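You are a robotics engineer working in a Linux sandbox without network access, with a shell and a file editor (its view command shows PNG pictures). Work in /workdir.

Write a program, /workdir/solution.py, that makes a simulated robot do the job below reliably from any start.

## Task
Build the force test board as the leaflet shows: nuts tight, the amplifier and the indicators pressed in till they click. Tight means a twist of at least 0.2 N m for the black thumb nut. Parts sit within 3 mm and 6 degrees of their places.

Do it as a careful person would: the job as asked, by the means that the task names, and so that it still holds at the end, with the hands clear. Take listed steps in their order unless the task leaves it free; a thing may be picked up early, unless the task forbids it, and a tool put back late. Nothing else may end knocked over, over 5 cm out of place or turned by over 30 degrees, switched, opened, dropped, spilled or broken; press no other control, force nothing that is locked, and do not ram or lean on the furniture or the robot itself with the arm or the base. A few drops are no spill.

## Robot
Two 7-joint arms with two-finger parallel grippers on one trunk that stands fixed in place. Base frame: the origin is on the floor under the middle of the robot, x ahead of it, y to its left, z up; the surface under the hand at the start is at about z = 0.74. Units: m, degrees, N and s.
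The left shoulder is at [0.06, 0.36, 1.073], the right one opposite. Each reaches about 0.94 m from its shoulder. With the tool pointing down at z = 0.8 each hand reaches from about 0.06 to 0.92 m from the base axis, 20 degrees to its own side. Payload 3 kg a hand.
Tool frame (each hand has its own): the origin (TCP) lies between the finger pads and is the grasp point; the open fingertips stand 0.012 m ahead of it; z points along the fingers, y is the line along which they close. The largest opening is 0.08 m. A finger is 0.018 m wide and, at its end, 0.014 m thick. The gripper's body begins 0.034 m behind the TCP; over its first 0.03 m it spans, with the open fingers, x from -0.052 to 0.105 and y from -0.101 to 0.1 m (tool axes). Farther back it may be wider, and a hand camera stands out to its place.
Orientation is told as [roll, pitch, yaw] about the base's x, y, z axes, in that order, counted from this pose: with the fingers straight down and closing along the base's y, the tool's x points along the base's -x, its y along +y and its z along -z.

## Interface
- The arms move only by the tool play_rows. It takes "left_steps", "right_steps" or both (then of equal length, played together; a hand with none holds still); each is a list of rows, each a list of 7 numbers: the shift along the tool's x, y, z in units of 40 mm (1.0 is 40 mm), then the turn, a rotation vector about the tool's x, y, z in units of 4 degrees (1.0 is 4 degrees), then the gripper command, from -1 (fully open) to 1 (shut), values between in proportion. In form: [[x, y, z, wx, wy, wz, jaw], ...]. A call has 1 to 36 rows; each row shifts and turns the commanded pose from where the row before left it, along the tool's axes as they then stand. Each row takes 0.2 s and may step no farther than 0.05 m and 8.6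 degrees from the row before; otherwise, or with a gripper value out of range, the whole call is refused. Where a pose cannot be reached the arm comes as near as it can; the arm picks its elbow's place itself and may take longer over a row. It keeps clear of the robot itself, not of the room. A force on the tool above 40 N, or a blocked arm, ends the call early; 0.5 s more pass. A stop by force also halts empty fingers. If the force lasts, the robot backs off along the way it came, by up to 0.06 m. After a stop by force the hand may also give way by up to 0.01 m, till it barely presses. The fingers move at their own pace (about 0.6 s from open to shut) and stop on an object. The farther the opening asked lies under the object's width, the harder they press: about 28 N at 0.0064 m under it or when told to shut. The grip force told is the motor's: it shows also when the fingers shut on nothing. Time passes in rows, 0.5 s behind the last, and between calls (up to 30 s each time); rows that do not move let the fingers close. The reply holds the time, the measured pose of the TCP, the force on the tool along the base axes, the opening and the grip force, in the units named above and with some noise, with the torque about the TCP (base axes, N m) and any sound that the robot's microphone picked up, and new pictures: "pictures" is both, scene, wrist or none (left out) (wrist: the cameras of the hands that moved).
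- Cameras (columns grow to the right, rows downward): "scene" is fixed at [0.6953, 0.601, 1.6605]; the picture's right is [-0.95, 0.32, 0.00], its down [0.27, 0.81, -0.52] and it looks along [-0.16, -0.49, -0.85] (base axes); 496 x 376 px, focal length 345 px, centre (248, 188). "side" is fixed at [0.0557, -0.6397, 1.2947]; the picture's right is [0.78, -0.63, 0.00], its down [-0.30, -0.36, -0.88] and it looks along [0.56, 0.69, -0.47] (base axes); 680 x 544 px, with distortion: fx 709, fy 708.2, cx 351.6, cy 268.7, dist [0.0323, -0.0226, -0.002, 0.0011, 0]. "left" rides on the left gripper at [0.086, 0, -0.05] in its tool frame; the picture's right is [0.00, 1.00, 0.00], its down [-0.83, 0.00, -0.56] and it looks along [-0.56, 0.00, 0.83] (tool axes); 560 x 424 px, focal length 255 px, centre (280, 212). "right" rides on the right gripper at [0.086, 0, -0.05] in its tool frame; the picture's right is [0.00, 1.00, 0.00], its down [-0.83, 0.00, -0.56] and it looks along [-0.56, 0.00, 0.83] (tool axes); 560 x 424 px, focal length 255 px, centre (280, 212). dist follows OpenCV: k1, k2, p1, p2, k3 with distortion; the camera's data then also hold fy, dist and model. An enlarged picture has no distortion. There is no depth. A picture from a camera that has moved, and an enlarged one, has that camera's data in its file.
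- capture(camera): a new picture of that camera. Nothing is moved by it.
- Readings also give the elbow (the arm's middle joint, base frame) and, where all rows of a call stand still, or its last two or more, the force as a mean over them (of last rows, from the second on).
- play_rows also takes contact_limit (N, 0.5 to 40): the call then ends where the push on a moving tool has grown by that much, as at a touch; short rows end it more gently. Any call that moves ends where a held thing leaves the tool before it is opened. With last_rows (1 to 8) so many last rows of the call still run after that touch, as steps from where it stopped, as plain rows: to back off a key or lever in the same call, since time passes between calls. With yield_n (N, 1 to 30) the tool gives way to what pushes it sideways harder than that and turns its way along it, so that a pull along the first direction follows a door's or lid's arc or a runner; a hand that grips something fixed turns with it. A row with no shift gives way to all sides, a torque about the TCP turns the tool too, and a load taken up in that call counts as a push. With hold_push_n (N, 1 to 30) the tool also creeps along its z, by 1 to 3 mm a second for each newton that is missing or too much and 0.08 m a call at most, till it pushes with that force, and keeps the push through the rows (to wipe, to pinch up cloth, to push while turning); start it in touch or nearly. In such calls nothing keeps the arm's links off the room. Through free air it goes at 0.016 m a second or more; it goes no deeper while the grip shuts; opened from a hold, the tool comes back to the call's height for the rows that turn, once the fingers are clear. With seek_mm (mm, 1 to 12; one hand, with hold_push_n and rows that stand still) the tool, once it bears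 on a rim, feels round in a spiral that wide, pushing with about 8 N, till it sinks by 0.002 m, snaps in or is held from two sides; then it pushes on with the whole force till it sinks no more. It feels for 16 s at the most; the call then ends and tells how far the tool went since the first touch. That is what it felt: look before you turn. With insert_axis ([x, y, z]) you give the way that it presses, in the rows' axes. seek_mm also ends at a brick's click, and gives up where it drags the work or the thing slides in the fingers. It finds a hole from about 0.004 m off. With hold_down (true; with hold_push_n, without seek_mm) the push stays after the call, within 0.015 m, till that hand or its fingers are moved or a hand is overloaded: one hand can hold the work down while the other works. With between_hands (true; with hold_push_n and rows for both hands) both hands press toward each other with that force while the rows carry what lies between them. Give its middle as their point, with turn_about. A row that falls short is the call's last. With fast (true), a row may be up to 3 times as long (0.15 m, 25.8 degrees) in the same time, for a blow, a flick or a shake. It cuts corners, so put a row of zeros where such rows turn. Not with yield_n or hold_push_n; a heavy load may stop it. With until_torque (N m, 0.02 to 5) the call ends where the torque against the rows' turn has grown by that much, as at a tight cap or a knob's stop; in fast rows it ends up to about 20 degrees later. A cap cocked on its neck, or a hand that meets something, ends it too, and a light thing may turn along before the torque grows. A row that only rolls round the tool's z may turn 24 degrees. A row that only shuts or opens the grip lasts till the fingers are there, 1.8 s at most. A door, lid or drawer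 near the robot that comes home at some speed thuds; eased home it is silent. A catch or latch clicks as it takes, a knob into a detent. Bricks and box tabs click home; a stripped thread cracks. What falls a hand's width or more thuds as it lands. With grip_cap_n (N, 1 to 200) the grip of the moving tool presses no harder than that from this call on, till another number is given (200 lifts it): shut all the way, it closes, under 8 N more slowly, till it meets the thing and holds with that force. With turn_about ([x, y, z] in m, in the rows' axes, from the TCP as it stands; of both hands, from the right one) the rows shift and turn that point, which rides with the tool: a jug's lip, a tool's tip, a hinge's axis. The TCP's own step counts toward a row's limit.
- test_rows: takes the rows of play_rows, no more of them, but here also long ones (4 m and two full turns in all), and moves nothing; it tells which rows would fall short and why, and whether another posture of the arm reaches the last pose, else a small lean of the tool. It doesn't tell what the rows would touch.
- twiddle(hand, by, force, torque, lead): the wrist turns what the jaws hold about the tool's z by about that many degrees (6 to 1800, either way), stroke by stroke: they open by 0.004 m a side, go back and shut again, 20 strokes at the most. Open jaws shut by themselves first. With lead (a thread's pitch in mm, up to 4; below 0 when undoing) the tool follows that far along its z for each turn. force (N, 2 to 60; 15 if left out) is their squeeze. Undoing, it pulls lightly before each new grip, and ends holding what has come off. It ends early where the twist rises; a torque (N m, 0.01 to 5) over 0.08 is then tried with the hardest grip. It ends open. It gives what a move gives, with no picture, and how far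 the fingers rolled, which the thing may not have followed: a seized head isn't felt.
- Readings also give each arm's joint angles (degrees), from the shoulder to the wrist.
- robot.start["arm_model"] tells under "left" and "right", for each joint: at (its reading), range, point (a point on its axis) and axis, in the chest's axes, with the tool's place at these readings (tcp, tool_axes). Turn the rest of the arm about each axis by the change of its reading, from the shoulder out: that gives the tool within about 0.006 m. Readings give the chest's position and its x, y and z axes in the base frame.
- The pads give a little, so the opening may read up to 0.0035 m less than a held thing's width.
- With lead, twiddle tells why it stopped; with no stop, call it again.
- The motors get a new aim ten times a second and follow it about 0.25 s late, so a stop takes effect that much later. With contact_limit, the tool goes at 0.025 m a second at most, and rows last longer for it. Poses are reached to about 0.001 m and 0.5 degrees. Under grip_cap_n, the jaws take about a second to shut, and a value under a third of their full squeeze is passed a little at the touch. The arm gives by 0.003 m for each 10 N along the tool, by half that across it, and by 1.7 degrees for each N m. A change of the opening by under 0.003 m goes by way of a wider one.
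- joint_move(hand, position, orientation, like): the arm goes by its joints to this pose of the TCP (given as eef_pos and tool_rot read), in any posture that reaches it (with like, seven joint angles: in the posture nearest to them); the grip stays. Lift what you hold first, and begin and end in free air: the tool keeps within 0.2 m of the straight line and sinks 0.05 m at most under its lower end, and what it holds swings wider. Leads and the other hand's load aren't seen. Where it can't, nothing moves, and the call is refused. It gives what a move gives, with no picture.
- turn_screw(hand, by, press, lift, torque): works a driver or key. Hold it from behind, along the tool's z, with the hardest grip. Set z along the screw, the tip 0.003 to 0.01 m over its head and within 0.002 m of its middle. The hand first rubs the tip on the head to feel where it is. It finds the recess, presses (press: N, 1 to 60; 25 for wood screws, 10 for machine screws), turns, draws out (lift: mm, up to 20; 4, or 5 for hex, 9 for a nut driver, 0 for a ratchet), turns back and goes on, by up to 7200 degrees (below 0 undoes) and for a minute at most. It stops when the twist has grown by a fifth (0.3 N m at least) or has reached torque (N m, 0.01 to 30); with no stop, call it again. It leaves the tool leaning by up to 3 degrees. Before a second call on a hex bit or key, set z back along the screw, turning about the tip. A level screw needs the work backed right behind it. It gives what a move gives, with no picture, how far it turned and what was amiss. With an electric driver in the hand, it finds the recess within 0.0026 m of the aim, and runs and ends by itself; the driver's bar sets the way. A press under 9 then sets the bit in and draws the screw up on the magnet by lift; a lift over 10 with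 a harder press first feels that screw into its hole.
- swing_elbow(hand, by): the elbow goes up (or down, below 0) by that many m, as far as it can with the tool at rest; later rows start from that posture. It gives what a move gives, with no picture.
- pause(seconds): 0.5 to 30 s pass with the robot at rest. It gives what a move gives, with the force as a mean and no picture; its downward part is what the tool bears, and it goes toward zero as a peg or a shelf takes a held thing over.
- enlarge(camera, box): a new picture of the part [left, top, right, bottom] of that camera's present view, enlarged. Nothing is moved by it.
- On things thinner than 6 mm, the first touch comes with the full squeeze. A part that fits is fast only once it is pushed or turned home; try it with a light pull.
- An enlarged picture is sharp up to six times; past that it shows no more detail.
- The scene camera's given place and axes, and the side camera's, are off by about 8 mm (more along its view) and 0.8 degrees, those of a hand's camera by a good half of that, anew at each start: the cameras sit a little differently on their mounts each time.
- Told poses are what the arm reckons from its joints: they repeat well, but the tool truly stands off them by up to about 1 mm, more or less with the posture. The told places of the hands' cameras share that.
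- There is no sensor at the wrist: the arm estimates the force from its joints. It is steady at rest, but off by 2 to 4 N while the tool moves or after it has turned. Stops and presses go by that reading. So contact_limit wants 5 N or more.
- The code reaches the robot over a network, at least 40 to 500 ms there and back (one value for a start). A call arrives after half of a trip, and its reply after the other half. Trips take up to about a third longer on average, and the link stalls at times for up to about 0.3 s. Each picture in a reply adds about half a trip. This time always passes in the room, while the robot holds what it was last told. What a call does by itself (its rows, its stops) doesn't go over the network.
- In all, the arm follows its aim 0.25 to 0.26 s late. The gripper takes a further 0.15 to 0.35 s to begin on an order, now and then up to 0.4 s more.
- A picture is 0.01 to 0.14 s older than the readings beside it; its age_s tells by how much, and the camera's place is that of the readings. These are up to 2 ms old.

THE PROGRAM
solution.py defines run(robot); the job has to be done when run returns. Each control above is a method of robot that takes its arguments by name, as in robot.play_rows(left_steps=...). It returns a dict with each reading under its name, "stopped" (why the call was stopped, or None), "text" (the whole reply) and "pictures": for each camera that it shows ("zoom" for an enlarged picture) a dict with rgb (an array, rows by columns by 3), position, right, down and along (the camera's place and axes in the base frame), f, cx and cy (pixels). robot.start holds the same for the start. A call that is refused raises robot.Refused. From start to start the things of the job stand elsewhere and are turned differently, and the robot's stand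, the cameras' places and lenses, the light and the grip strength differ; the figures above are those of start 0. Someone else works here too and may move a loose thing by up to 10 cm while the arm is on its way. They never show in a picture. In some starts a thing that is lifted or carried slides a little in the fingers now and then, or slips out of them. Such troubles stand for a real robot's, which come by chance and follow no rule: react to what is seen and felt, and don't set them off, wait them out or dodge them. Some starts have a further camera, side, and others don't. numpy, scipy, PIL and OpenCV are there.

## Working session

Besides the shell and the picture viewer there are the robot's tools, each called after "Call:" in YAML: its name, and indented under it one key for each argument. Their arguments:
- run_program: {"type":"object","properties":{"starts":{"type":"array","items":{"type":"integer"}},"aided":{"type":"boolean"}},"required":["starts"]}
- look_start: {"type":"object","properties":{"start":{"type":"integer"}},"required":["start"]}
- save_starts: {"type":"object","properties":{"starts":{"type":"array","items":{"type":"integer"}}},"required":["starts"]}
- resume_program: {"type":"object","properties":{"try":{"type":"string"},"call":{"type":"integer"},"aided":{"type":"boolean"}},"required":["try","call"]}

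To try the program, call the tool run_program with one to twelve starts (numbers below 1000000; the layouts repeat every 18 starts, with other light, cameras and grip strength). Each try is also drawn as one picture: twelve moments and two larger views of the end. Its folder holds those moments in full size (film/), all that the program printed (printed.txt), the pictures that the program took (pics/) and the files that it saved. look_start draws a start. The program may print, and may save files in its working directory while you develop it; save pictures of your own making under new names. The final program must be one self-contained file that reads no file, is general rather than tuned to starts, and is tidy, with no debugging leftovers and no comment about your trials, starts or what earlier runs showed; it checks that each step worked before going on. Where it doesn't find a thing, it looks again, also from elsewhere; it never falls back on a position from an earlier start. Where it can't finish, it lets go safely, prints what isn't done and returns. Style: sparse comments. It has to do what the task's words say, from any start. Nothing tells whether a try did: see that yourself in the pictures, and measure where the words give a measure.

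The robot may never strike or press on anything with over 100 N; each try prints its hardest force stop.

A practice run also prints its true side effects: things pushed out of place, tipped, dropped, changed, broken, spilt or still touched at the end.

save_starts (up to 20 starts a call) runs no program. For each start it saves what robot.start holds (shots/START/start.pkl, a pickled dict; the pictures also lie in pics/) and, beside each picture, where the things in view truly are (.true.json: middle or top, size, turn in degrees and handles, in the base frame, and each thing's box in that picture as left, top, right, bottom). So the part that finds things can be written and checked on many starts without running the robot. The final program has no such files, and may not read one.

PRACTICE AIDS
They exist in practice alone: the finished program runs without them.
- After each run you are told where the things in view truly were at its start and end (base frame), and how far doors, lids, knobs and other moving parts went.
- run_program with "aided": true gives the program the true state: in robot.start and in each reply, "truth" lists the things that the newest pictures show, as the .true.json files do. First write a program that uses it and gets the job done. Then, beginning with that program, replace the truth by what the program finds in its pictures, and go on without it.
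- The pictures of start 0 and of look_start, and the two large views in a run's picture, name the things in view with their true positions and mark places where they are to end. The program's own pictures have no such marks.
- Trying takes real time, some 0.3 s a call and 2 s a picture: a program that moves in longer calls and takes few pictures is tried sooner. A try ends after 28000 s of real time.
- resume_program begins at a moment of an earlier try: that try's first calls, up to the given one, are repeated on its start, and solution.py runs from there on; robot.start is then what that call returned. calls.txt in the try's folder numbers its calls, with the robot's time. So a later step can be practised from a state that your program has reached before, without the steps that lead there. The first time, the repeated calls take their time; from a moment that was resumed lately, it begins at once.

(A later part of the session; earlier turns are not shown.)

```bash
cd /workdir && awk '$1>100' runs/025_start73/log.txt | grep -v stock | cut -c1-200 | head -40; echo; grep -A40 "TESTDROP thumb" runs/025_start75/log.txt | tail -42 | grep -E "INSPECT|plan|PRINT|DONE|pick|TESTD" | cut -c1-190
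```

```text
 112.5 INSPECT amplifier ([52.3 -421.6 -7.7] t0 h142 y132) s0.80 -> amplifier ([51.7 -422.6 -7.7] t0 h-64 y132) s0.82 green indicator ([44.3 -433.5 -13.3] t90 h-143 y46) s0.26 [25, 26] 
 112.5  plan right w30 pitch30 at [-6.0 -0.0 12.5] tilt30 yaw42  to None strain 0.0 crowd 1.3
 116.4  pick pic[27] s0.01 d[0.9 -2.0 0.0] 0.2deg w39.0 g0 the amplifier has moved
 116.4 PRINT trying again: the amplifier has moved
 149.3 INSPECT green indicator ([10.7 -457.5 -13.3] t90 h-46 y111) s0.33 -> amplifier ([7.9 -465.5 -7.7] t0 h-85 y130) s0.38 green indicator ([10.7 -457.5 -13.3] t90 h142 y149) s0.31 [31, 32, 33] the 
 149.3 PRINT trying again: the green indicator isn't where it was seen
 149.3 INSPECT green indicator ([-7.4 -548.6 -12.6] t72 h88 y-92) s0.27 -> [] no place to look from
 149.3 PRINT trying again: no place to look from
 149.3 INSPECT green indicator ([10.5 -554.0 -11.1] t19 h-164 y16) s0.25 -> [] no place to look from
 149.3 PRINT trying again: no place to look from
 238.8 INSPECT amplifier ([-2.2 -475.1 -7.7] t0 h120 y131) s0.58 -> amplifier ([-2.9 -475.6 -7.7] t0 h37 y132) s0.67 green indicator ([5.2 -470.3 -13.3] t90 h42 y40) s0.24 [49, 50] 
 244.8 INSPECT red indicator ([-54.1 -445.1 -13.3] t90 h89 y-82) s0.85 -> red indicator ([-53.9 -445.5 -13.3] t90 h89 y87) s0.94 [51, 52] 
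 244.8 PRINT trying again: no room for the fingers round the amplifier
 264.9 INSPECT amplifier ([-3.4 -475.0 -7.7] t0 h-166 y132) s0.74 -> amplifier ([-3.2 -475.1 -7.7] t0 h-121 y132) s0.77 green indicator ([2.7 -464.5 -13.3] t90 h129 y-50) s0.24 [56, 57] 
 271.6 INSPECT red indicator ([-53.9 -445.5 -13.3] t90 h89 y87) s0.94 -> red indicator ([-53.7 -445.5 -13.3] t90 h90 y96) s0.91 [58, 59] 
 271.6  plan right w18 pitch-48 at [-5.0 1.0 10.0] tilt42 yaw120 ROUGH to ([-160.0 -120.1 -13.3] t90 h90 y96) strain 0.4 crowd inf
 286.5  pick pic[60] s0.75 d[0.2 -0.1 -0.0] 0.5deg w15.9 g20 
 292.1    > r [480.0 -11.9 757.9] F [-0.8, 0.1, 0.8] w15.9 stopped in row 3 (right hand): TOUCH
 292.1  let go [480.0 -11.9 757.9] w15.9 click False
 300.6 INSPECT amplifier ([-3.2 -475.1 -7.7] t0 h-121 y132) s0.77 -> amplifier ([-3.0 -475.5 -7.7] t0 h-157 y132) s0.70 green indicator ([3.9 -461.3 -10.6] t75 h133 y-47) s0.25 [61, 62] 
 300.6 PRINT trying again: no room for the fingers round the amplifier
 323.4 INSPECT amplifier ([-3.5 -475.1 -7.7] t0 h-153 y132) s0.74 -> amplifier ([-3.2 -475.3 -7.7] t0 h-125 y132) s0.80 green indicator ([5.7 -470.5 -13.3] t90 h-47 y-45) s0.24 [66, 67] 
 323.4 PRINT trying again: no room for the fingers round the amplifier
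 342.7 INSPECT amplifier ([-3.2 -475.3 -7.7] t0 h-125 y132) s0.80 -> amplifier ([-3.0 -474.8 -7.7] t0 h-80 y132) s0.75 green indicator ([2.2 -467.6 -13.3] t90 h136 y114) s0.26 [71, 72] 
 342.7 PRINT trying again: no room for the fingers round the amplifier
 362.2 INSPECT amplifier ([-3.1 -474.7 -7.7] t0 h-141 y132) s0.75 -> amplifier ([-3.1 -474.9 -7.7] t0 h-117 y132) s0.74 green indicator ([3.7 -463.9 -13.3] t90 h146 y-37) s0.25 [76, 77] 
 362.2 PRINT trying again: no room for the fingers round the amplifier
 380.8 INSPECT amplifier ([-3.0 -474.6 -7.7] t0 h-47 y132) s0.74 -> amplifier ([-3.0 -474.8 -7.7] t0 h-114 y132) s0.73 green indicator ([2.7 -464.9 -13.3] t90 h132 y14) s0.26 [81, 82] 
 380.8 PRINT trying again: no room for the fingers round the amplifier
 399.2 INSPECT amplifier ([-3.0 -474.9 -7.7] t0 h178 y132) s0.73 -> amplifier ([-2.8 -474.8 -7.7] t0 h7 y132) s0.74 green indicator ([4.1 -463.9 -13.3] t90 h141 y-47) s0.28 [86, 87] 
 399.2 PRINT trying again: no room for the fingers round the amplifier
 417.2 INSPECT amplifier ([-3.0 -474.8 -7.7] t0 h152 y132) s0.74 -> amplifier ([-3.2 -474.8 -7.7] t0 h-95 y132) s0.74 green indicator ([2.3 -465.2 -13.3] t90 h133 y114) s0.23 [91, 92] 
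 417.2 PRINT trying again: no room for the fingers round the amplifier
 436.4 INSPECT amplifier ([-3.2 -474.8 -7.7] t0 h-95 y132) s0.74 -> amplifier ([-3.3 -475.1 -7.7] t0 h-115 y132) s0.74 green indicator ([4.1 -463.5 -13.3] t90 h143 y161) s0.27 [96, 97] 
 436.4 PRINT trying again: no room for the fingers round the amplifier
 455.6 INSPECT amplifier ([-3.3 -475.1 -7.7] t0 h-115 y132) s0.74 -> amplifier ([-2.3 -475.4 -7.7] t0 h-37 y132) s0.72 green indicator ([2.7 -464.8 -13.3] t90 h133 y91) s0.24 [101, 102] 
 455.6 PRINT trying again: no room for the fingers round the amplifier
 473.0 INSPECT amplifier ([-3.2 -474.9 -7.7] t0 h-126 y132) s0.75 -> amplifier ([-3.1 -475.1 -7.7] t0 h-109 y132) s0.73 green indicator ([-7.1 -484.1 -10.9] t69 h-71 y109) s0.27 [106, 107] 
 473.0 PRINT trying again: no room for the fingers round the amplifier
 492.1 INSPECT amplifier ([-3.0 -474.6 -7.7] t0 h-63 y132) s0.78 -> amplifier ([-3.1 -475.2 -7.7] t0 h-125 y132) s0.70 green indicator ([-5.5 -465.8 -14.7] t109 h33 y33) s0.26 [111, 112] 

 519.9  pick pic[96] s0.72 d[-0.8 -0.8 -0.0] 0.0deg w26.1 g20 
 524.5 TESTDROP thumb nut 9 16 [14.1 50.5 94.3]
 524.5 PRINT trying again: test drop
 549.3 INSPECT thumb nut ([0.3 -94.6 57.4] t0 h1 y-165) s0.56 -> rubber damper ([8.9 -92.5 53.0] t78 h177 y-3) s0.12 thumb nut ([0.2 -95.1 56.8] t0 h81 y-86) s0.65 [100, 101] 
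 676.5 DONE thumb nut 0 
 682.1 INSPECT thumb nut ([-46.9 26.5 14.5] t86 h0 y-180) s0.47 -> rubber damper ([-48.6 22.0 17.3] t112 h180 y180) s0.29 thumb nut ([-40.1 25.9 16.1] t67 h-0 y180) s0.40 [105, 106, 107] the
 682.1 PRINT trying again: the thumb nut isn't where it was seen
 693.0 INSPECT thumb nut ([-77.2 -337.5 2.1] t86 h180 y-0) s0.43 -> rubber damper ([-87.4 -343.5 4.2] t90 h-179 y1) s0.00 thumb nut ([-76.1 -332.8 -1.4] t80 h180 y-0) s0.18 [108, 109, 110] t
 693.0 PRINT trying again: the thumb nut isn't where it was seen
 705.9 INSPECT thumb nut ([121.2 51.6 6.9] t148 h-90 y-90) s0.42 -> rubber damper ([125.5 60.3 4.4] t93 h-90 y-90) s0.00 thumb nut ([111.0 57.2 15.5] t90 h89 y-91) s0.00 [111, 112, 113] the 
 705.9 PRINT trying again: the thumb nut isn't where it was seen
 717.9 INSPECT thumb nut ([98.4 -263.9 5.1] t165 h-125 y-125) s0.40 -> rubber damper ([100.0 -256.5 5.3] t90 h140 y-40) s0.00 thumb nut ([102.1 -258.9 2.3] t61 h-20 y160) s0.00 [114, 115, 11
 717.9 PRINT trying again: the thumb nut isn't where it was seen
 724.2 INSPECT thumb nut ([38.6 -74.9 -1.3] t70 h-179 y1) s0.38 -> rubber damper ([43.2 -76.0 -4.8] t90 h178 y178) s0.21 thumb nut ([44.9 -81.7 -1.7] t90 h-2 y0) s0.20 [117, 118, 119] the th
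 724.2 PRINT trying again: the thumb nut isn't where it was seen
 730.2 INSPECT thumb nut ([-71.8 -147.2 0.8] t60 h99 y-81) s0.29 -> rubber damper ([-82.2 -144.1 8.6] t109 h0 y0) s0.00 thumb nut ([-73.7 -146.4 -3.2] t67 h-180 y0) s0.15 [120, 121, 122] the
 730.2 PRINT trying again: the thumb nut isn't where it was seen
 739.0 INSPECT rubber damper ([94.1 94.1 3.1] t64 h-0 y180) s0.53 -> rubber damper ([98.4 85.0 5.0] t32 h163 y-17) s0.00 thumb nut ([103.5 83.2 4.2] t90 h91 y91) s0.00 [123, 124] the rubber 
 739.0 PRINT trying again: the rubber damper isn't where it was seen
 766.8 INSPECT thumb nut ([100.4 -169.6 0.8] t180 h140 y164) s0.30 -> rubber damper ([93.6 -177.0 0.5] t61 h-15 y165) s0.00 thumb nut ([105.1 -172.8 -4.9] t149 h82 y82) s0.13 [128, 129, 130]
 766.8 PRINT trying again: the thumb nut isn't where it was seen
 778.7 INSPECT thumb nut ([300.1 153.1 -11.5] t90 h94 y-85) s0.30 -> rubber damper ([291.4 165.3 -4.0] t69 h-89 y91) s0.00 thumb nut ([300.9 152.4 -8.5] t109 h92 y92) s0.00 [131, 132, 133] t
 778.7 PRINT trying again: the thumb nut isn't where it was seen
 784.4 INSPECT rubber damper ([42.5 -84.1 18.3] t70 h180 y-0) s0.52 -> rubber damper ([45.0 -76.2 17.4] t64 h-1 y179) s0.31 thumb nut ([48.7 -96.3 16.5] t110 h-0 y-0) s0.19 [134, 135] the ru
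 784.4 PRINT trying again: the rubber damper isn't where it was seen
 814.3 INSPECT thumb nut ([37.7 89.9 14.6] t78 h1 y-179) s0.25 -> rubber damper ([46.2 80.1 18.7] t67 h170 y-10) s0.29 thumb nut ([45.8 91.1 17.4] t65 h-179 y1) s0.34 [139, 140, 141] the thu
 814.3 PRINT trying again: the thumb nut isn't where it was seen
 818.9 INSPECT rubber damper ([-44.2 79.5 -4.6] t94 h0 y0) s0.56 -> rubber damper ([-44.9 87.0 -7.7] t102 h-0 y-0) s0.28 thumb nut ([-46.7 76.3 -9.3] t90 h-2 y-2) s0.17 [142, 143] the rubber
 818.9 PRINT trying again: the rubber damper isn't where it was seen
```

```bash
cd /workdir && ls && wc -l src/*.py && cat mk.sh && ls runs | tail -30
```

```text
__pycache__
dev
log.txt
mk.sh
pics
runs
shots
solution.py
src
src_013
src_016
src_021
src_024
start0
tmp
  352 src/a_core.py
  104 src/b_shapes.py
  168 src/c_fit.py
  167 src/d_world.py
  195 src/e_see.py
  204 src/f_plan.py
  569 src/g_job.py
 1759 total
#!/bin/bash
# usage: mk.sh [extra dev file]  -> solution.py with the debug wrapper
cd /workdir; cat src/[a-z]_*.py dev/wrap.py "$@" > solution.py; python3 -m py_compile solution.py && python3 -m pyflakes solution.py 2>/dev/null | head
021_start85
021_start86
021_start87
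021_start88
022_start80
023_start80
024_start81
024_start82
024_start83
024_start84
024_start89
024_start90
024_start91
024_start92
024_start93
024_start94
024_start95
024_start96
025_start73
025_start74
025_start75
025_start76
025_start77
025_start79
025_start81
025_start83
025_start85
025_start86
025_start87
025_start88
```

```bash
cd /workdir && cat src/g_*.py
```

```text
# ---------------------------------------------------------------- the job

STEPS = (AMPLIFIER,), (DAMPER,), (CELL,), (SPACER,), (PANEL,), (NUT,), (GREEN_LAMP, RED_LAMP)
SNAPPING = AMPLIFIER, GREEN_LAMP, RED_LAMP
PANEL_TOP = 0.77
NUT_OPENING = NUT.widths[0] * MM + FINGER_GAP
SINK_PER_STROKE = 1.25 * MM * STROKE / 360
PANEL_CORNERS = slab(0, 0, 28, 120, 4)


class Job:
    def __init__(self, robot):
        self.robot = robot
        self.faults = Trouble, robot.Refused
        self.arms = [Arm(robot, "left"), Arm(robot, "right")]
        self.loose, self.fitted, self.misses, self.visits = [], [], [], []
        self.rounds = self.pops_seen_to = 0
        self.tray = self.board = self.bare = self.room = self.leaflet = self.focus = None

    # -- what is known

    def free_seats(self, kind):
        return [k for k in range(len(kind.seats)) if (kind, k) not in self.fitted]

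    def built(self):
        return ([self.board.map(solid) for solid in BASE_SOLIDS]
                + [(self.board @ kind.seats[k]).map(kind.shape.points) for kind, k in self.fitted])

    def ground(self):
        return self.bare.plus(self.built())

    def likely(self):
        """Of each tint as many loose parts as are still to be fitted, and any others that showed clearly."""
        groups = {kind.tint: tinted_like(kind) for kind in (*SMALL_KINDS, PANEL)}.values()
        return [part for kinds in groups for rank, part in enumerate(self.candidates(kinds))
                if part.score > 0.7 or rank < sum(len(self.free_seats(kind)) for kind in kinds)]

    def terrain(self, without=None):
        return self.room.plus(self.built() + [part.points for part in self.likely() if part is not without])

    @property
    def clicked(self):
        return any(arm.clicked for arm in self.arms)

    @property
    def pops(self):
        return sum(arm.pops for arm in self.arms)

    def trust(self, part):
        misses = sum(kind is part.kind and norm(place - part.pose.p) < 15 * MM for kind, place in self.misses)
        return part.score - 0.2 * misses

    def visits_to(self, part):
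        return sum(norm(place - part.pose.p) < 15 * MM for place in self.visits)

    def candidates(self, kinds):
        return sorted((part for part in self.loose if part.kind in kinds and self.trust(part) > 0.25),
                      key=self.trust, reverse=True)

    def forget(self, part):
        self.loose = [other for other in self.loose if other is not part]

    def is_built_in(self, part):
        reach = 0.6 * min(part.kind.radius, 0.02)
        return (any(norm(part.pose.p - self.board.map(kind.seats[k].p)) < reach for kind, k in self.fitted)
                or self.lies_on_board(part) and np.median(self.ground().above(part.points)) < -MM)

    def lies_on_board(self, part):
        return bool(np.all(np.abs(self.board.inverse().map(part.pose.p)[:2]) < vec(42, 127) * MM))

    def seat_under(self, part):
        """The free seat that the part already stands on, if any."""
        for k in self.free_seats(part.kind):
            off = (self.board @ part.kind.seats[k]).inverse() @ part.pose
            askew = angle_apart(off.R, part.kind.likenesses.R).min()
            if norm(off.p[:2]) < 3 * MM and off.p[2] < part.kind.touch and askew < 20:
                return k
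        return None

    # -- getting about

    def go(self, arm, goal, terrain, load=np.zeros((0, 3))):
        """Takes the tool to the goal through free air; load holds the points of what it carries."""
        openings = sorted((arm.width, arm.width if arm.holding else 0.04 * (1 - arm.jaw)))
        points = np.vstack([finger_points(*openings), load])
        way = plan_way(arm, terrain, goal, points, self.tray.p - 0.05 * EX)
        arm.parked = False
        if not arm.move(*way):
            raise Trouble("the hand was stopped on its way")
        if not arm.is_near(goal) and arm.is_near(goal, 5):
            arm.move(goal, contact_limit=8)
        if not arm.is_near(goal):
            arm.balks.append(goal)
            arm.unwind()
            raise Trouble("the hand didn't get there")

    def park(self, arm, terrain):
        if not arm.parked:
            arm.set_opening(0.08 if arm.pose.p[2] > 0.95 else arm.width)
            self.go(arm, arm.rest, terrain)
            arm.parked = True

    def travel(self, arm, goal, terrain, **options):
        self.park(self.arms[arm is self.arms[0]], terrain)
        self.go(arm, goal, terrain, **options)

    def arm_for(self, place):
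        return max(self.arms, key=lambda arm: arm.sign * place[1] - 0.1 * arm.parked)

    def views_of(self, arm, points, distance, count, margin=None, turned=False):
        """Pictures of the points from several sides; enlarged ones if a margin is given."""
        terrain, views = self.terrain(), []
        poses = viewpoints(arm, terrain, points, distance, count, turned)
        while poses:
            pose = poses.pop(int(np.argmin(arm.travel_time(Pose.stack(poses)))))
            if margin is None:
                self.open_wide(arm, terrain)
            try:
                self.travel(arm, pose, terrain)
            except Trouble:
                continue
            views.append(arm.look() if margin is None else arm.zoom(points, margin))
        if len(views) < 2:
            raise Trouble("too few places to look from")
        return views

    def open_wide(self, arm, terrain):
        if arm.jaw > -1:
            lift = max(0.0, 20 * MM - terrain.above(arm.aim.map(OPEN_FINGERS), 7).min())
            arm.move(arm.aim.shifted(min(lift, 0.08) * UP))
            arm.grip(0.08)

    # -- looking round

    def locate_panel(self):
        for arm in self.arms:
            panel = find_panel(arm.view(self.robot.start["pictures"][arm.side]), PANEL_TOP)
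            if panel:
                return panel
        for x, y, arm in itertools.product((0.55, 0.45, 0.65), (0.25, 0.05), self.arms):
            other = self.arms[arm is self.arms[0]]
            other.move(other.rest)
            arm.move(Pose(vec(x, arm.sign * y, 1.05), TOOL_DOWN))
            panel = find_panel(arm.look(), PANEL_TOP)
            if panel:
                return panel
        raise Trouble("the panel isn't in sight")

    def lay_out(self, tray, *solids):
        self.tray = self.board = tray
        self.bare = Terrain.table(tray).plus(tray.map(solid) for solid in TRAY_SOLIDS)
        self.room = self.bare.plus([tray.map(solid) for solid in FENCE_SOLIDS] + list(solids))

    def true_camera(self, arm, panel):
        for distance in (0.27, 0.3, 0.25):
            views = self.views_of(arm, panel.map(PANEL_CORNERS), distance, 5, 12 * MM, turned=True)
            try:
                arm.mount, panel = calibrate(views, panel, arm.look())
                arm.cast = colour_cast(views, panel.map(PANEL_CORNERS))
                return panel
            except Trouble:
                panel = find_panel(arm.look(), panel.p[2] + 4 * MM) or panel
        raise Trouble(f"the {arm.side} camera can't be trued")

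    def sweep(self, arm, forward=0.0):
        """Wide pictures of this arm's half of the table."""
        terrain, views = self.terrain(), []
        self.open_wide(arm, terrain)
        for x, y in ((0.02, 0.09), (0.02, 0.28), (0.02, 0.47), (-0.13, 0.47), (-0.13, 0.28), (-0.13, 0.09)):
            pose = Pose(self.tray.p + vec(x + forward, arm.sign * y, 0.29), TOOL_DOWN)
            line = [pose.shifted(t * (arm.shoulder + 0.45 * EX - pose.p) * vec(1, 1, 0)) for t in np.linspace(0, 1, 30)]
            try:
                self.travel(arm, next((pose for pose in line if arm.strain(pose, terrain) < 0.7), pose), terrain)
            except Trouble:
                continue
            views.append(arm.look())
        return views

    def survey(self):
        panel = self.locate_panel()
        tray = Pose(panel.p - PANEL_REST.p, np.eye(3))
        self.lay_out(tray, *(tray.map(slab(0, y, 450, 100, 230)) for y in (-520, 520)),
                     *(solid for y in (-100, 100) for solid in leaflet_solids(tray @ at(195, y, TABLE_LEVEL))))
        views = []
        for arm in self.arms:
            panel = self.true_camera(arm, panel)
            views += self.sweep(arm)
        near = [view for view in views if abs(view.tool.p[1] - tray.p[1]) < 0.35]
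        tray = tray.at_height(panel.p[2] - PANEL_REST.p[2])
        base = fit(BASE_SHAPE, near, [tray.shifted(way * r * MM) for way in spokes(8) for r in (1, 6)],
                   stiffness((20, 20, 0.3), (0.02, 0.02, 3)), fine=0.8)[0]
        if base.score < 0.4:
            raise Trouble("the board's base isn't beside the panel")
        self.leaflet = find_leaflet(near, base.pose)
        self.lay_out(base.pose, *leaflet_solids(self.leaflet), *tall_things(views, base.pose))
        self.loose = [Part(PANEL, panel, 1.0)]
        self.take_stock(views)

    def take_stock(self, views):
        panels = [part.points for part in self.loose if part.kind is PANEL]
        found = find_parts(views, self.ground().plus(panels), self.leaflet)
        self.loose = distinct(self.loose + [part for part in found if not self.is_built_in(part)])
        if self.free_seats(PANEL) and not panels:
            poses = (find_panel(view, self.tray.p[2] + top * MM) for view in views for top in (10, 40, -10))
            self.loose += [Part(PANEL, pose, 1.0) for pose in itertools.islice(filter(None, poses), 1)]

    def look_round(self, place):
        ring = vec(*place[:2], self.tray.p[2]) + 0.09 * spokes(8)
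        self.take_stock(self.views_of(self.arm_for(place), ring, 0.28, 3))

    def look_everywhere(self):
        self.rounds += 1
        forward = (0.0, -0.07, 0.05)[self.rounds % 3]
        self.misses = self.misses[len(self.misses) // 2:]
        self.take_stock([view for arm in sorted(self.arms, key=lambda arm: arm.parked)
                         for view in self.sweep(arm, forward)])
        with suppress(Trouble):
            self.look_round(self.board.p + 0.07 * spokes(4)[self.rounds % 4])

    def inspect(self, part):
        """What lies there and how, from close by."""
        if part.kind is PANEL:
            sight = part.pose.map(PANEL_CORNERS), 0.26, 2, 10 * MM
        else:
            sight = part.pose.p[None], 0.19, 2 + (self.trust(part) < 0.5), part.kind.radius + 12 * MM
        self.focus = part.pose.p
        self.misses.append((part.kind, part.pose.p))
        views, ground = self.views_of(self.arm_for(part.pose.p), *sight), self.ground()
        found = max((recognise(kind, views, part.pose, ground) for kind in tinted_like(part.kind)),
                    key=lambda part: part.score)
        self.forget(part)
        if found.score < 0.5 or self.is_built_in(found):
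            if part.score < 0.5:
                self.focus = None
            raise Trouble(f"the {part.kind.name} isn't where it was seen")
        self.misses = [(kind, place) for kind, place in self.misses if norm(place - found.pose.p) > 15 * MM]
        self.loose = [other for other in self.loose if len(distinct([other, found])) > 1] + [found]
        return found

    def sight_board(self, arm, views, *in_the_way):
        shape, seat = (BASE_SHAPE, at(0, 0, 0)) if self.free_seats(PANEL) else (PANEL_SHAPE, PANEL.seats[0])
        expected = self.board @ seat
        tries = [expected.shifted(2 * MM * way) for way in (0 * UP, *spokes(8))]
        covers = (AMPLIFIER,) if self.free_seats(PANEL) else (NUT, GREEN_LAMP, RED_LAMP)
        covers = [(self.board @ kind.seats[k]).map(kind.shape.points) for kind, k in self.fitted if kind in covers]
        for view in views:
            fingers = np.split(view.tool.map(finger_points(arm.width, arm.width)), 2)
            view.hidden = outline(view, *covers, *fingers, *in_the_way, grow=3)
        fits = fit(shape, views, tries, stiffness((2, 2, 0.5), (0.05, 0.05, 0.3)), reach=2.5)
        best = max(fits, key=lambda found: found.support - 1.5 * norm(found.pose.p - expected.p) / MM)
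        for view in views:
            view.hidden[:] = False
        if best.score > 0.45:
            self.board = best.pose @ seat.inverse()

    # -- picking and placing

    def pick(self, move, kind, terrain):
        arm, source = move.arm, move.source
        way = square_to(UP, (source @ move.hold).R[:, 1])
        arm.set_opening(move.width + FINGER_GAP)
        self.travel(arm, (source @ move.hold).shifted(0.04 * way), terrain)
        view = arm.zoom(source.p, min(kind.radius, 0.06) + 8 * MM)
        spin = 0.01 if kind.round and abs(source.R[2, 2]) > 0.9 else 2
        seen = fit(kind.shape, [view], [source.shifted(3 * MM * v) for v in (0 * UP, *spokes(6))],
                   stiffness((5, 5, 0.2), (0.3, 0.3, spin)), reach=3)[0]
        if seen.score < 0.4 * terrain.in_sight(view.eye.p, source.map(kind.shape.points[::5])) ** 2:
            raise Trouble(f"the {kind.name} has moved")
        grasp = (seen.pose if seen.score > 0.4 else source) @ move.hold
        arm.move(grasp.shifted(0.04 * way))
        free = arm.move(grasp, contact_limit=8)
        if free or (arm.pose.p - grasp.p) @ way < 2.5 * MM:
            if not free:
                arm.move(arm.aim.shifted(1.5 * MM * way))
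            arm.grip(0)
            if arm.holding and (move.rough or abs(arm.width + MM - move.width) < 3 * MM):
                arm.move(grasp.shifted(0.04 * way), step=0.012)
                if not arm.holding:
                    raise Trouble(f"the {kind.name} has slipped out")
                return
            arm.grip(max(move.width, arm.width) + FINGER_GAP)
        arm.move(grasp.shifted(0.04 * way))
        arm.balks.append(grasp)
        raise Trouble(f"the fingers didn't get the {kind.name}")

    def carry(self, move, kind, terrain, pose):
        self.travel(move.arm, pose @ move.hold, terrain, load=move.hold.inverse().map(kind.shape.points[::3]))
        if not move.arm.holding:
            raise Trouble(f"the {kind.name} has slipped out")

    def let_go(self, arm):
        arm.grip(arm.width + FINGER_GAP)
        arm.move(arm.aim.shifted(0.035 * UP), step=0.015)

    def lay_down(self, move, kind, terrain, targets):
        target, lift, index = plan_release(move, terrain, kind, targets, 6 * MM)
        self.carry(move, kind, terrain, target.shifted(0.035 * UP))
        move.arm.move((target @ move.hold).shifted((lift - MM) * UP), contact_limit=6)
        self.let_go(move.arm)
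        self.loose.append(Part(kind, squared(kind, targets[index]), 0.9))

    def line_up(self, move, kind, terrain, over):
        """Holds the part at that height over a free seat, by what the camera shows of both."""
        def plan():
            return plan_release(move, terrain, kind, [self.board @ kind.seats[k] for k in seats], kind.entry + 2 * MM)

        arm, seats = move.arm, self.free_seats(kind)
        target, lift, index = plan()
        for _ in range(4):
            self.carry(move, kind, terrain, target.shifted(over * UP))
            view = arm.zoom([target.p + over * UP, target.p + 0.3 * kind.touch * UP], min(kind.radius, 0.05) + 22 * MM)
            held = held_pose(kind, view, view.tool @ move.hold.inverse())
            if held is None:
                raise Trouble(f"the {kind.name} doesn't show in the hand")
            move = move._replace(hold=held.inverse() @ view.tool)
            if kind is not PANEL:
                self.sight_board(arm, [view], held.map(kind.shape.points))
            target, lift, index = plan()
            tool = target @ move.hold
            if arm.is_near(tool.shifted(over * UP), 1.7):
                return move, tool, min(lift, kind.entry + 2 * MM), seats[index]
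        raise Trouble(f"the {kind.name} won't line up")

    def insert(self, move, kind, terrain):
        """Puts the held part on a free seat, and gives that seat."""
        arm, over, snaps = move.arm, kind.touch + 0.02, kind in SNAPPING
        for _ in range(2):
            move, tool, lift, seat = self.line_up(move, kind, terrain, over)
            arm.move(tool.shifted(over * UP))
            if arm.move(tool.shifted((kind.touch + 4 * MM) * UP), contact_limit=8):
                arm.move(tool.shifted((lift - 3 * MM * snaps) * UP), step=2 * MM, contact_limit=6)
            caught = min(lift, kind.entry) if snaps else max(lift, kind.thread) + 2 * MM
            if arm.holding and not arm.clicked and arm.pose.p[2] - tool.p[2] > caught:
                arm.push(12 if snaps else 8, seek_mm=4)
            if arm.clicked or not arm.holding or arm.pose.p[2] - tool.p[2] < (kind.entry + kind.touch) / 2:
                if snaps:
                    arm.move(arm.pose.shifted(0.5 * MM * UP))  # fingertips that bear on the panel catch as they open
                self.let_go(arm)
                return seat
            arm.move(arm.aim.at_height(tool.p[2] + over), step=0.01)
        raise Trouble(f"the {kind.name} won't go on")

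    # -- making a part fast

    def stand_over(self, kind, seat, opening, tried):
        """Brings a hand upright over the seat, turned so that it can work there with that opening; gives its arm."""
        terrain = self.terrain()
        tools = Pose.stack([Pose(seat.p + (kind.top + FINGERTIP + 2 * MM) * UP, tool_axes(yaw))
                            for yaw in range(0, 360, 15)])
        costs = np.minimum(terrain.crowding(tools.shifted(kind.entry * UP), finger_points(opening, opening)), 20)
        costs += sum(5 * (angle_apart(tools.R, R) < 50) for R in tried)
        rolls = ROLLS if kind is NUT else ROLLS[:1]
        costs = np.array([costs + 0.3 * arm.travel_time(tools) + 2 * arm.parked
                          + 8 * np.max([arm.strain(tools @ roll, terrain) for roll in rolls], 0)
                          for arm in self.arms])
        a, k = np.unravel_index(costs.argmin(), costs.shape)
        self.travel(self.arms[a], tools.take(k).at_height(seat.p[2] + kind.touch + 0.035), terrain)
        return self.arms[a]

    def gauge(self, arm, kind, k):
        """How high over its seat the part sits; None if it doesn't show there."""
        seat = self.board @ kind.seats[k]
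        view = arm.zoom([seat.p, seat.p + kind.touch * UP], min(kind.radius, 0.05) + 20 * MM)
        if kind is not PANEL:
            self.sight_board(arm, [view], seat.map(kind.shape.points))
            seat = self.board @ kind.seats[k]
        tries = [seat.shifted(height * UP) for height in np.arange(0, kind.touch + 2 * MM, 1.5 * MM)]
        best = fit(kind.shape, [view], tries, stiffness((0.7, 0.7, 2), (1, 1, 0.3)), reach=2)[0]
        return best.pose.p[2] - seat.p[2] if best.score > 0.4 and has_tint(kind, [view], best.pose) else None

    def press(self, arm, kind, place, opening):
        """Pushes the part home with the fingertips, or rubs it off a ledge of the stud."""
        start = arm.aim
        arm.grip(opening)
        arm.move(Pose(place + (kind.top + FINGERTIP - 2 * MM) * UP, start.R), step=3 * MM, contact_limit=7)
        if kind in SNAPPING:
            for force in (12, 20, 28):
                if not self.clicked:
                    arm.push(force)
        else:
            arm.rub(8, 2.5 * MM)
        arm.move(start, step=0.015)

    def screw(self, arm, seat, height):
        """Turns the nut down from that height, and on till the hardest grip slips on it."""
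        start, lowest = arm.aim, Pose(seat.p + 7.7 * MM * UP, arm.aim.R)
        arm.grip(NUT_OPENING)
        arm.move(lowest.at_height(start.p[2]))
        arm.move(lowest.shifted(max(height, 0) * UP), contact_limit=8)
        arm.grip(0)
        held = abs(arm.width + MM - NUT.widths[0] * MM) < 3 * MM
        strokes = max(4 if arm.squeeze > 30 else 8, round(height / SINK_PER_STROKE) + 1)
        heights = np.maximum(height - SINK_PER_STROKE * np.arange(strokes + 1), 0)
        arm.set_opening(NUT_OPENING)
        turned = held and all(arm.stroke(lowest, *pair) for pair in zip(heights, heights[1:]))
        arm.hold()
        arm.move(arm.aim.at_height(start.p[2]), step=0.015)
        return turned

    def make_fast(self, kind, k):
        """Sees that the part is on its seat and pressed or screwed home."""
        opening = NUT_OPENING if kind is NUT else 12 * MM * kind.flips
        blind, efforts = [], 0
        for _ in range(7):
            arm = self.stand_over(kind, self.board @ kind.seats[k], opening, blind)
            height = self.gauge(arm, kind, k)
            seat = self.board @ kind.seats[k]
            if height is None:
                blind.append(arm.aim.R)
                if len(blind) > 2:
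                    break
            elif kind is NUT and height < NUT.entry:
                if efforts and height < 1.2 * MM:
                    return
                efforts = self.screw(arm, seat, height) and height < 1.2 * MM
            elif height < 2 * MM and (kind not in SNAPPING or self.clicked or efforts > 1):
                return
            else:
                self.press(arm, kind, seat.p + min(height, kind.touch) * UP, 12 * MM if kind is NUT else opening)
                efforts += kind in SNAPPING
        raise Trouble(f"the {kind.name} isn't home")

    # -- the steps

    def next_part(self, kinds):
        def promise(part):
            lying = part.kind.shape is LAMP_SHAPE and part.pose.axis[2] < 0.7
            strayed = part.score > 0.65 and self.lies_on_board(part)
            return (min(self.trust(part), 0.55) + 0.01 * part.score + 0.3 * strayed + 0.05 * lying
                    - 0.04 * self.visits_to(part))

        wanted = [kind for kind in kinds if self.free_seats(kind)]
        for _ in range(2):
            spare = [kind for kind in tinted_like(wanted[0])
                     if len(self.candidates([kind])) > len(self.free_seats(kind))]
            parts = self.candidates(wanted) or [part for part in self.candidates(spare) if part.score < 0.7]
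            if parts:
                return max(parts, key=promise)
            self.look_everywhere()
        raise Trouble(f"no {wanted[0].name} is in sight")

    def plan(self, part):
        """What to move next for this part's sake: itself, or else a thing in its way. Gives that part and the move."""
        kind, terrain, shaves = part.kind, self.terrain(without=part), 1 + min(self.visits_to(part), 3)
        goals = [(self.board @ kind.seats[k]).shifted(kind.entry * UP) for k in self.free_seats(kind)]
        others = [other for other in self.likely() if other is not part and other.kind is not PANEL]
        in_the_way = [other for other in others if self.free_seats(PANEL) and self.lies_on_board(other)]
        if not in_the_way:
            move, tight = plan_move(self.arms, terrain, self.tray, part, goals), goals[0].p
            if move is None and has_room(self.arms, terrain, kind, goals):
                move = None if kind is PANEL else plan_shift(self.arms, terrain, self.tray, part, shaves)
                tight = part.pose.p
            if move:
                return part, move._replace(targets=None) if move.targets is goals else move
            others.sort(key=lambda other: norm(other.pose.p - tight))
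            in_the_way = [other for other in others if norm(other.pose.p - tight) < 0.13]
        for other in in_the_way[:3]:
            other = self.inspect(other)
            move = plan_shift(self.arms, self.terrain(without=other), self.tray, other, shaves)
            if move:
                return other, move
        raise Trouble(f"no room for the fingers round the {kind.name}")

    def bring(self, part):
        """Carries a part a stage on; gives the seat if that was the last stage."""
        part, move = self.plan(part)
        kind, terrain = part.kind, self.terrain(without=part)
        if kind is PANEL:
            corners = self.board.map(slab(0, 0, 40, 125, 30))
            self.sight_board(move.arm, self.views_of(move.arm, corners, 0.26, 2, 10 * MM))
        self.forget(part)
        self.pick(move, kind, terrain)
        try:
            if move.targets:
                return self.lay_down(move, kind, terrain, move.targets)
            return self.insert(move, kind, terrain)
        except self.faults:
            back = move.source.p - move.arm.pose.p
            self.focus = move.arm.pose.p + min(0.08, norm(back)) * unit(back)
            if move.arm.holding:
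                move.arm.balks.append(move.arm.pose)
                self.lay_down(move, kind, terrain, [move.source])
                self.focus = None
            raise

    def advance(self, kinds):
        """Fits one part, or brings it a stage nearer to that."""
        self.focus = None
        part = self.inspect(self.next_part(kinds))
        kind, seat = part.kind, self.seat_under(part)
        self.visits.append(part.pose.p)
        if kind not in kinds or not self.free_seats(kind):
            return
        self.await_click()
        if seat is None:
            seat = self.bring(part)
        if seat is not None:
            self.forget(part)
            self.secure(kind, seat)

    def await_click(self):
        for arm in self.arms:
            arm.clicked = False

    def secure(self, kind, seat):
        self.focus = self.board.map(kind.seats[seat].p)
        self.make_fast(kind, seat)
        self.fitted.append((kind, seat))
        self.visits = []
        self.loose = [other for other in self.loose if not self.is_built_in(other)]

    def press_again(self):
        """A pop means that some part has left its catch, though it may look seated."""
        print("heard a pop: pressing the parts home again")
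        pops, exposed = self.pops, (AMPLIFIER,) if self.free_seats(PANEL) else (GREEN_LAMP, RED_LAMP)
        for kind, seat in [entry for entry in self.fitted if entry[0] in exposed]:
            self.fitted.remove((kind, seat))
            self.await_click()
            self.secure(kind, seat)
        self.pops_seen_to = pops

    def set_down(self, arm):
        """Lowers what the hand still holds till it bears on something, and lets go."""
        hand = arm.aim.map(np.vstack([finger_points(arm.width, arm.width), BODY_POINTS]))
        arm.move(arm.aim.shifted((3 * MM - self.terrain().above(hand, 2).min()) * UP), contact_limit=6)
        self.focus = arm.pose.p
        self.let_go(arm)

    def complete(self, steps):
        """Does the last of these steps, and any earlier one that has come undone."""
        for _ in range(11 + 6 * sum(len(kind.seats) for kind in steps[-1])):
            pending = [kinds for kinds in steps if any(map(self.free_seats, kinds))]
            try:
                if pending:
                    self.advance(pending[0])
                elif self.pops > self.pops_seen_to:
                    self.press_again()
                else:
                    return
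            except self.faults as trouble:
                print("trying again:", trouble)
                with suppress(*self.faults):
                    for arm in filter(lambda arm: arm.holding, self.arms):
                        self.set_down(arm)
                    if self.focus is not None:
                        self.look_round(self.focus)
        raise Trouble(f"gave up on the {steps[-1][-1].name}")

    def withdraw(self):
        for arm in self.arms if self.room else ():
            with suppress(*self.faults):
                if arm.holding:
                    self.set_down(arm)
                self.park(arm, self.terrain())


def run(robot):
    job = Job(robot)
    try:
        job.survey()
        for last in range(len(STEPS)):
            job.complete(STEPS[:last + 1])
        print("The board is built.")
    except job.faults as trouble:
        missing = [kind.name for kinds in STEPS for kind in kinds for _ in job.free_seats(kind)]
        print(f"Stopped: {trouble}. Not done: {', '.join(missing) or 'a part may be out of its catch'}.")
    job.withdraw()
```

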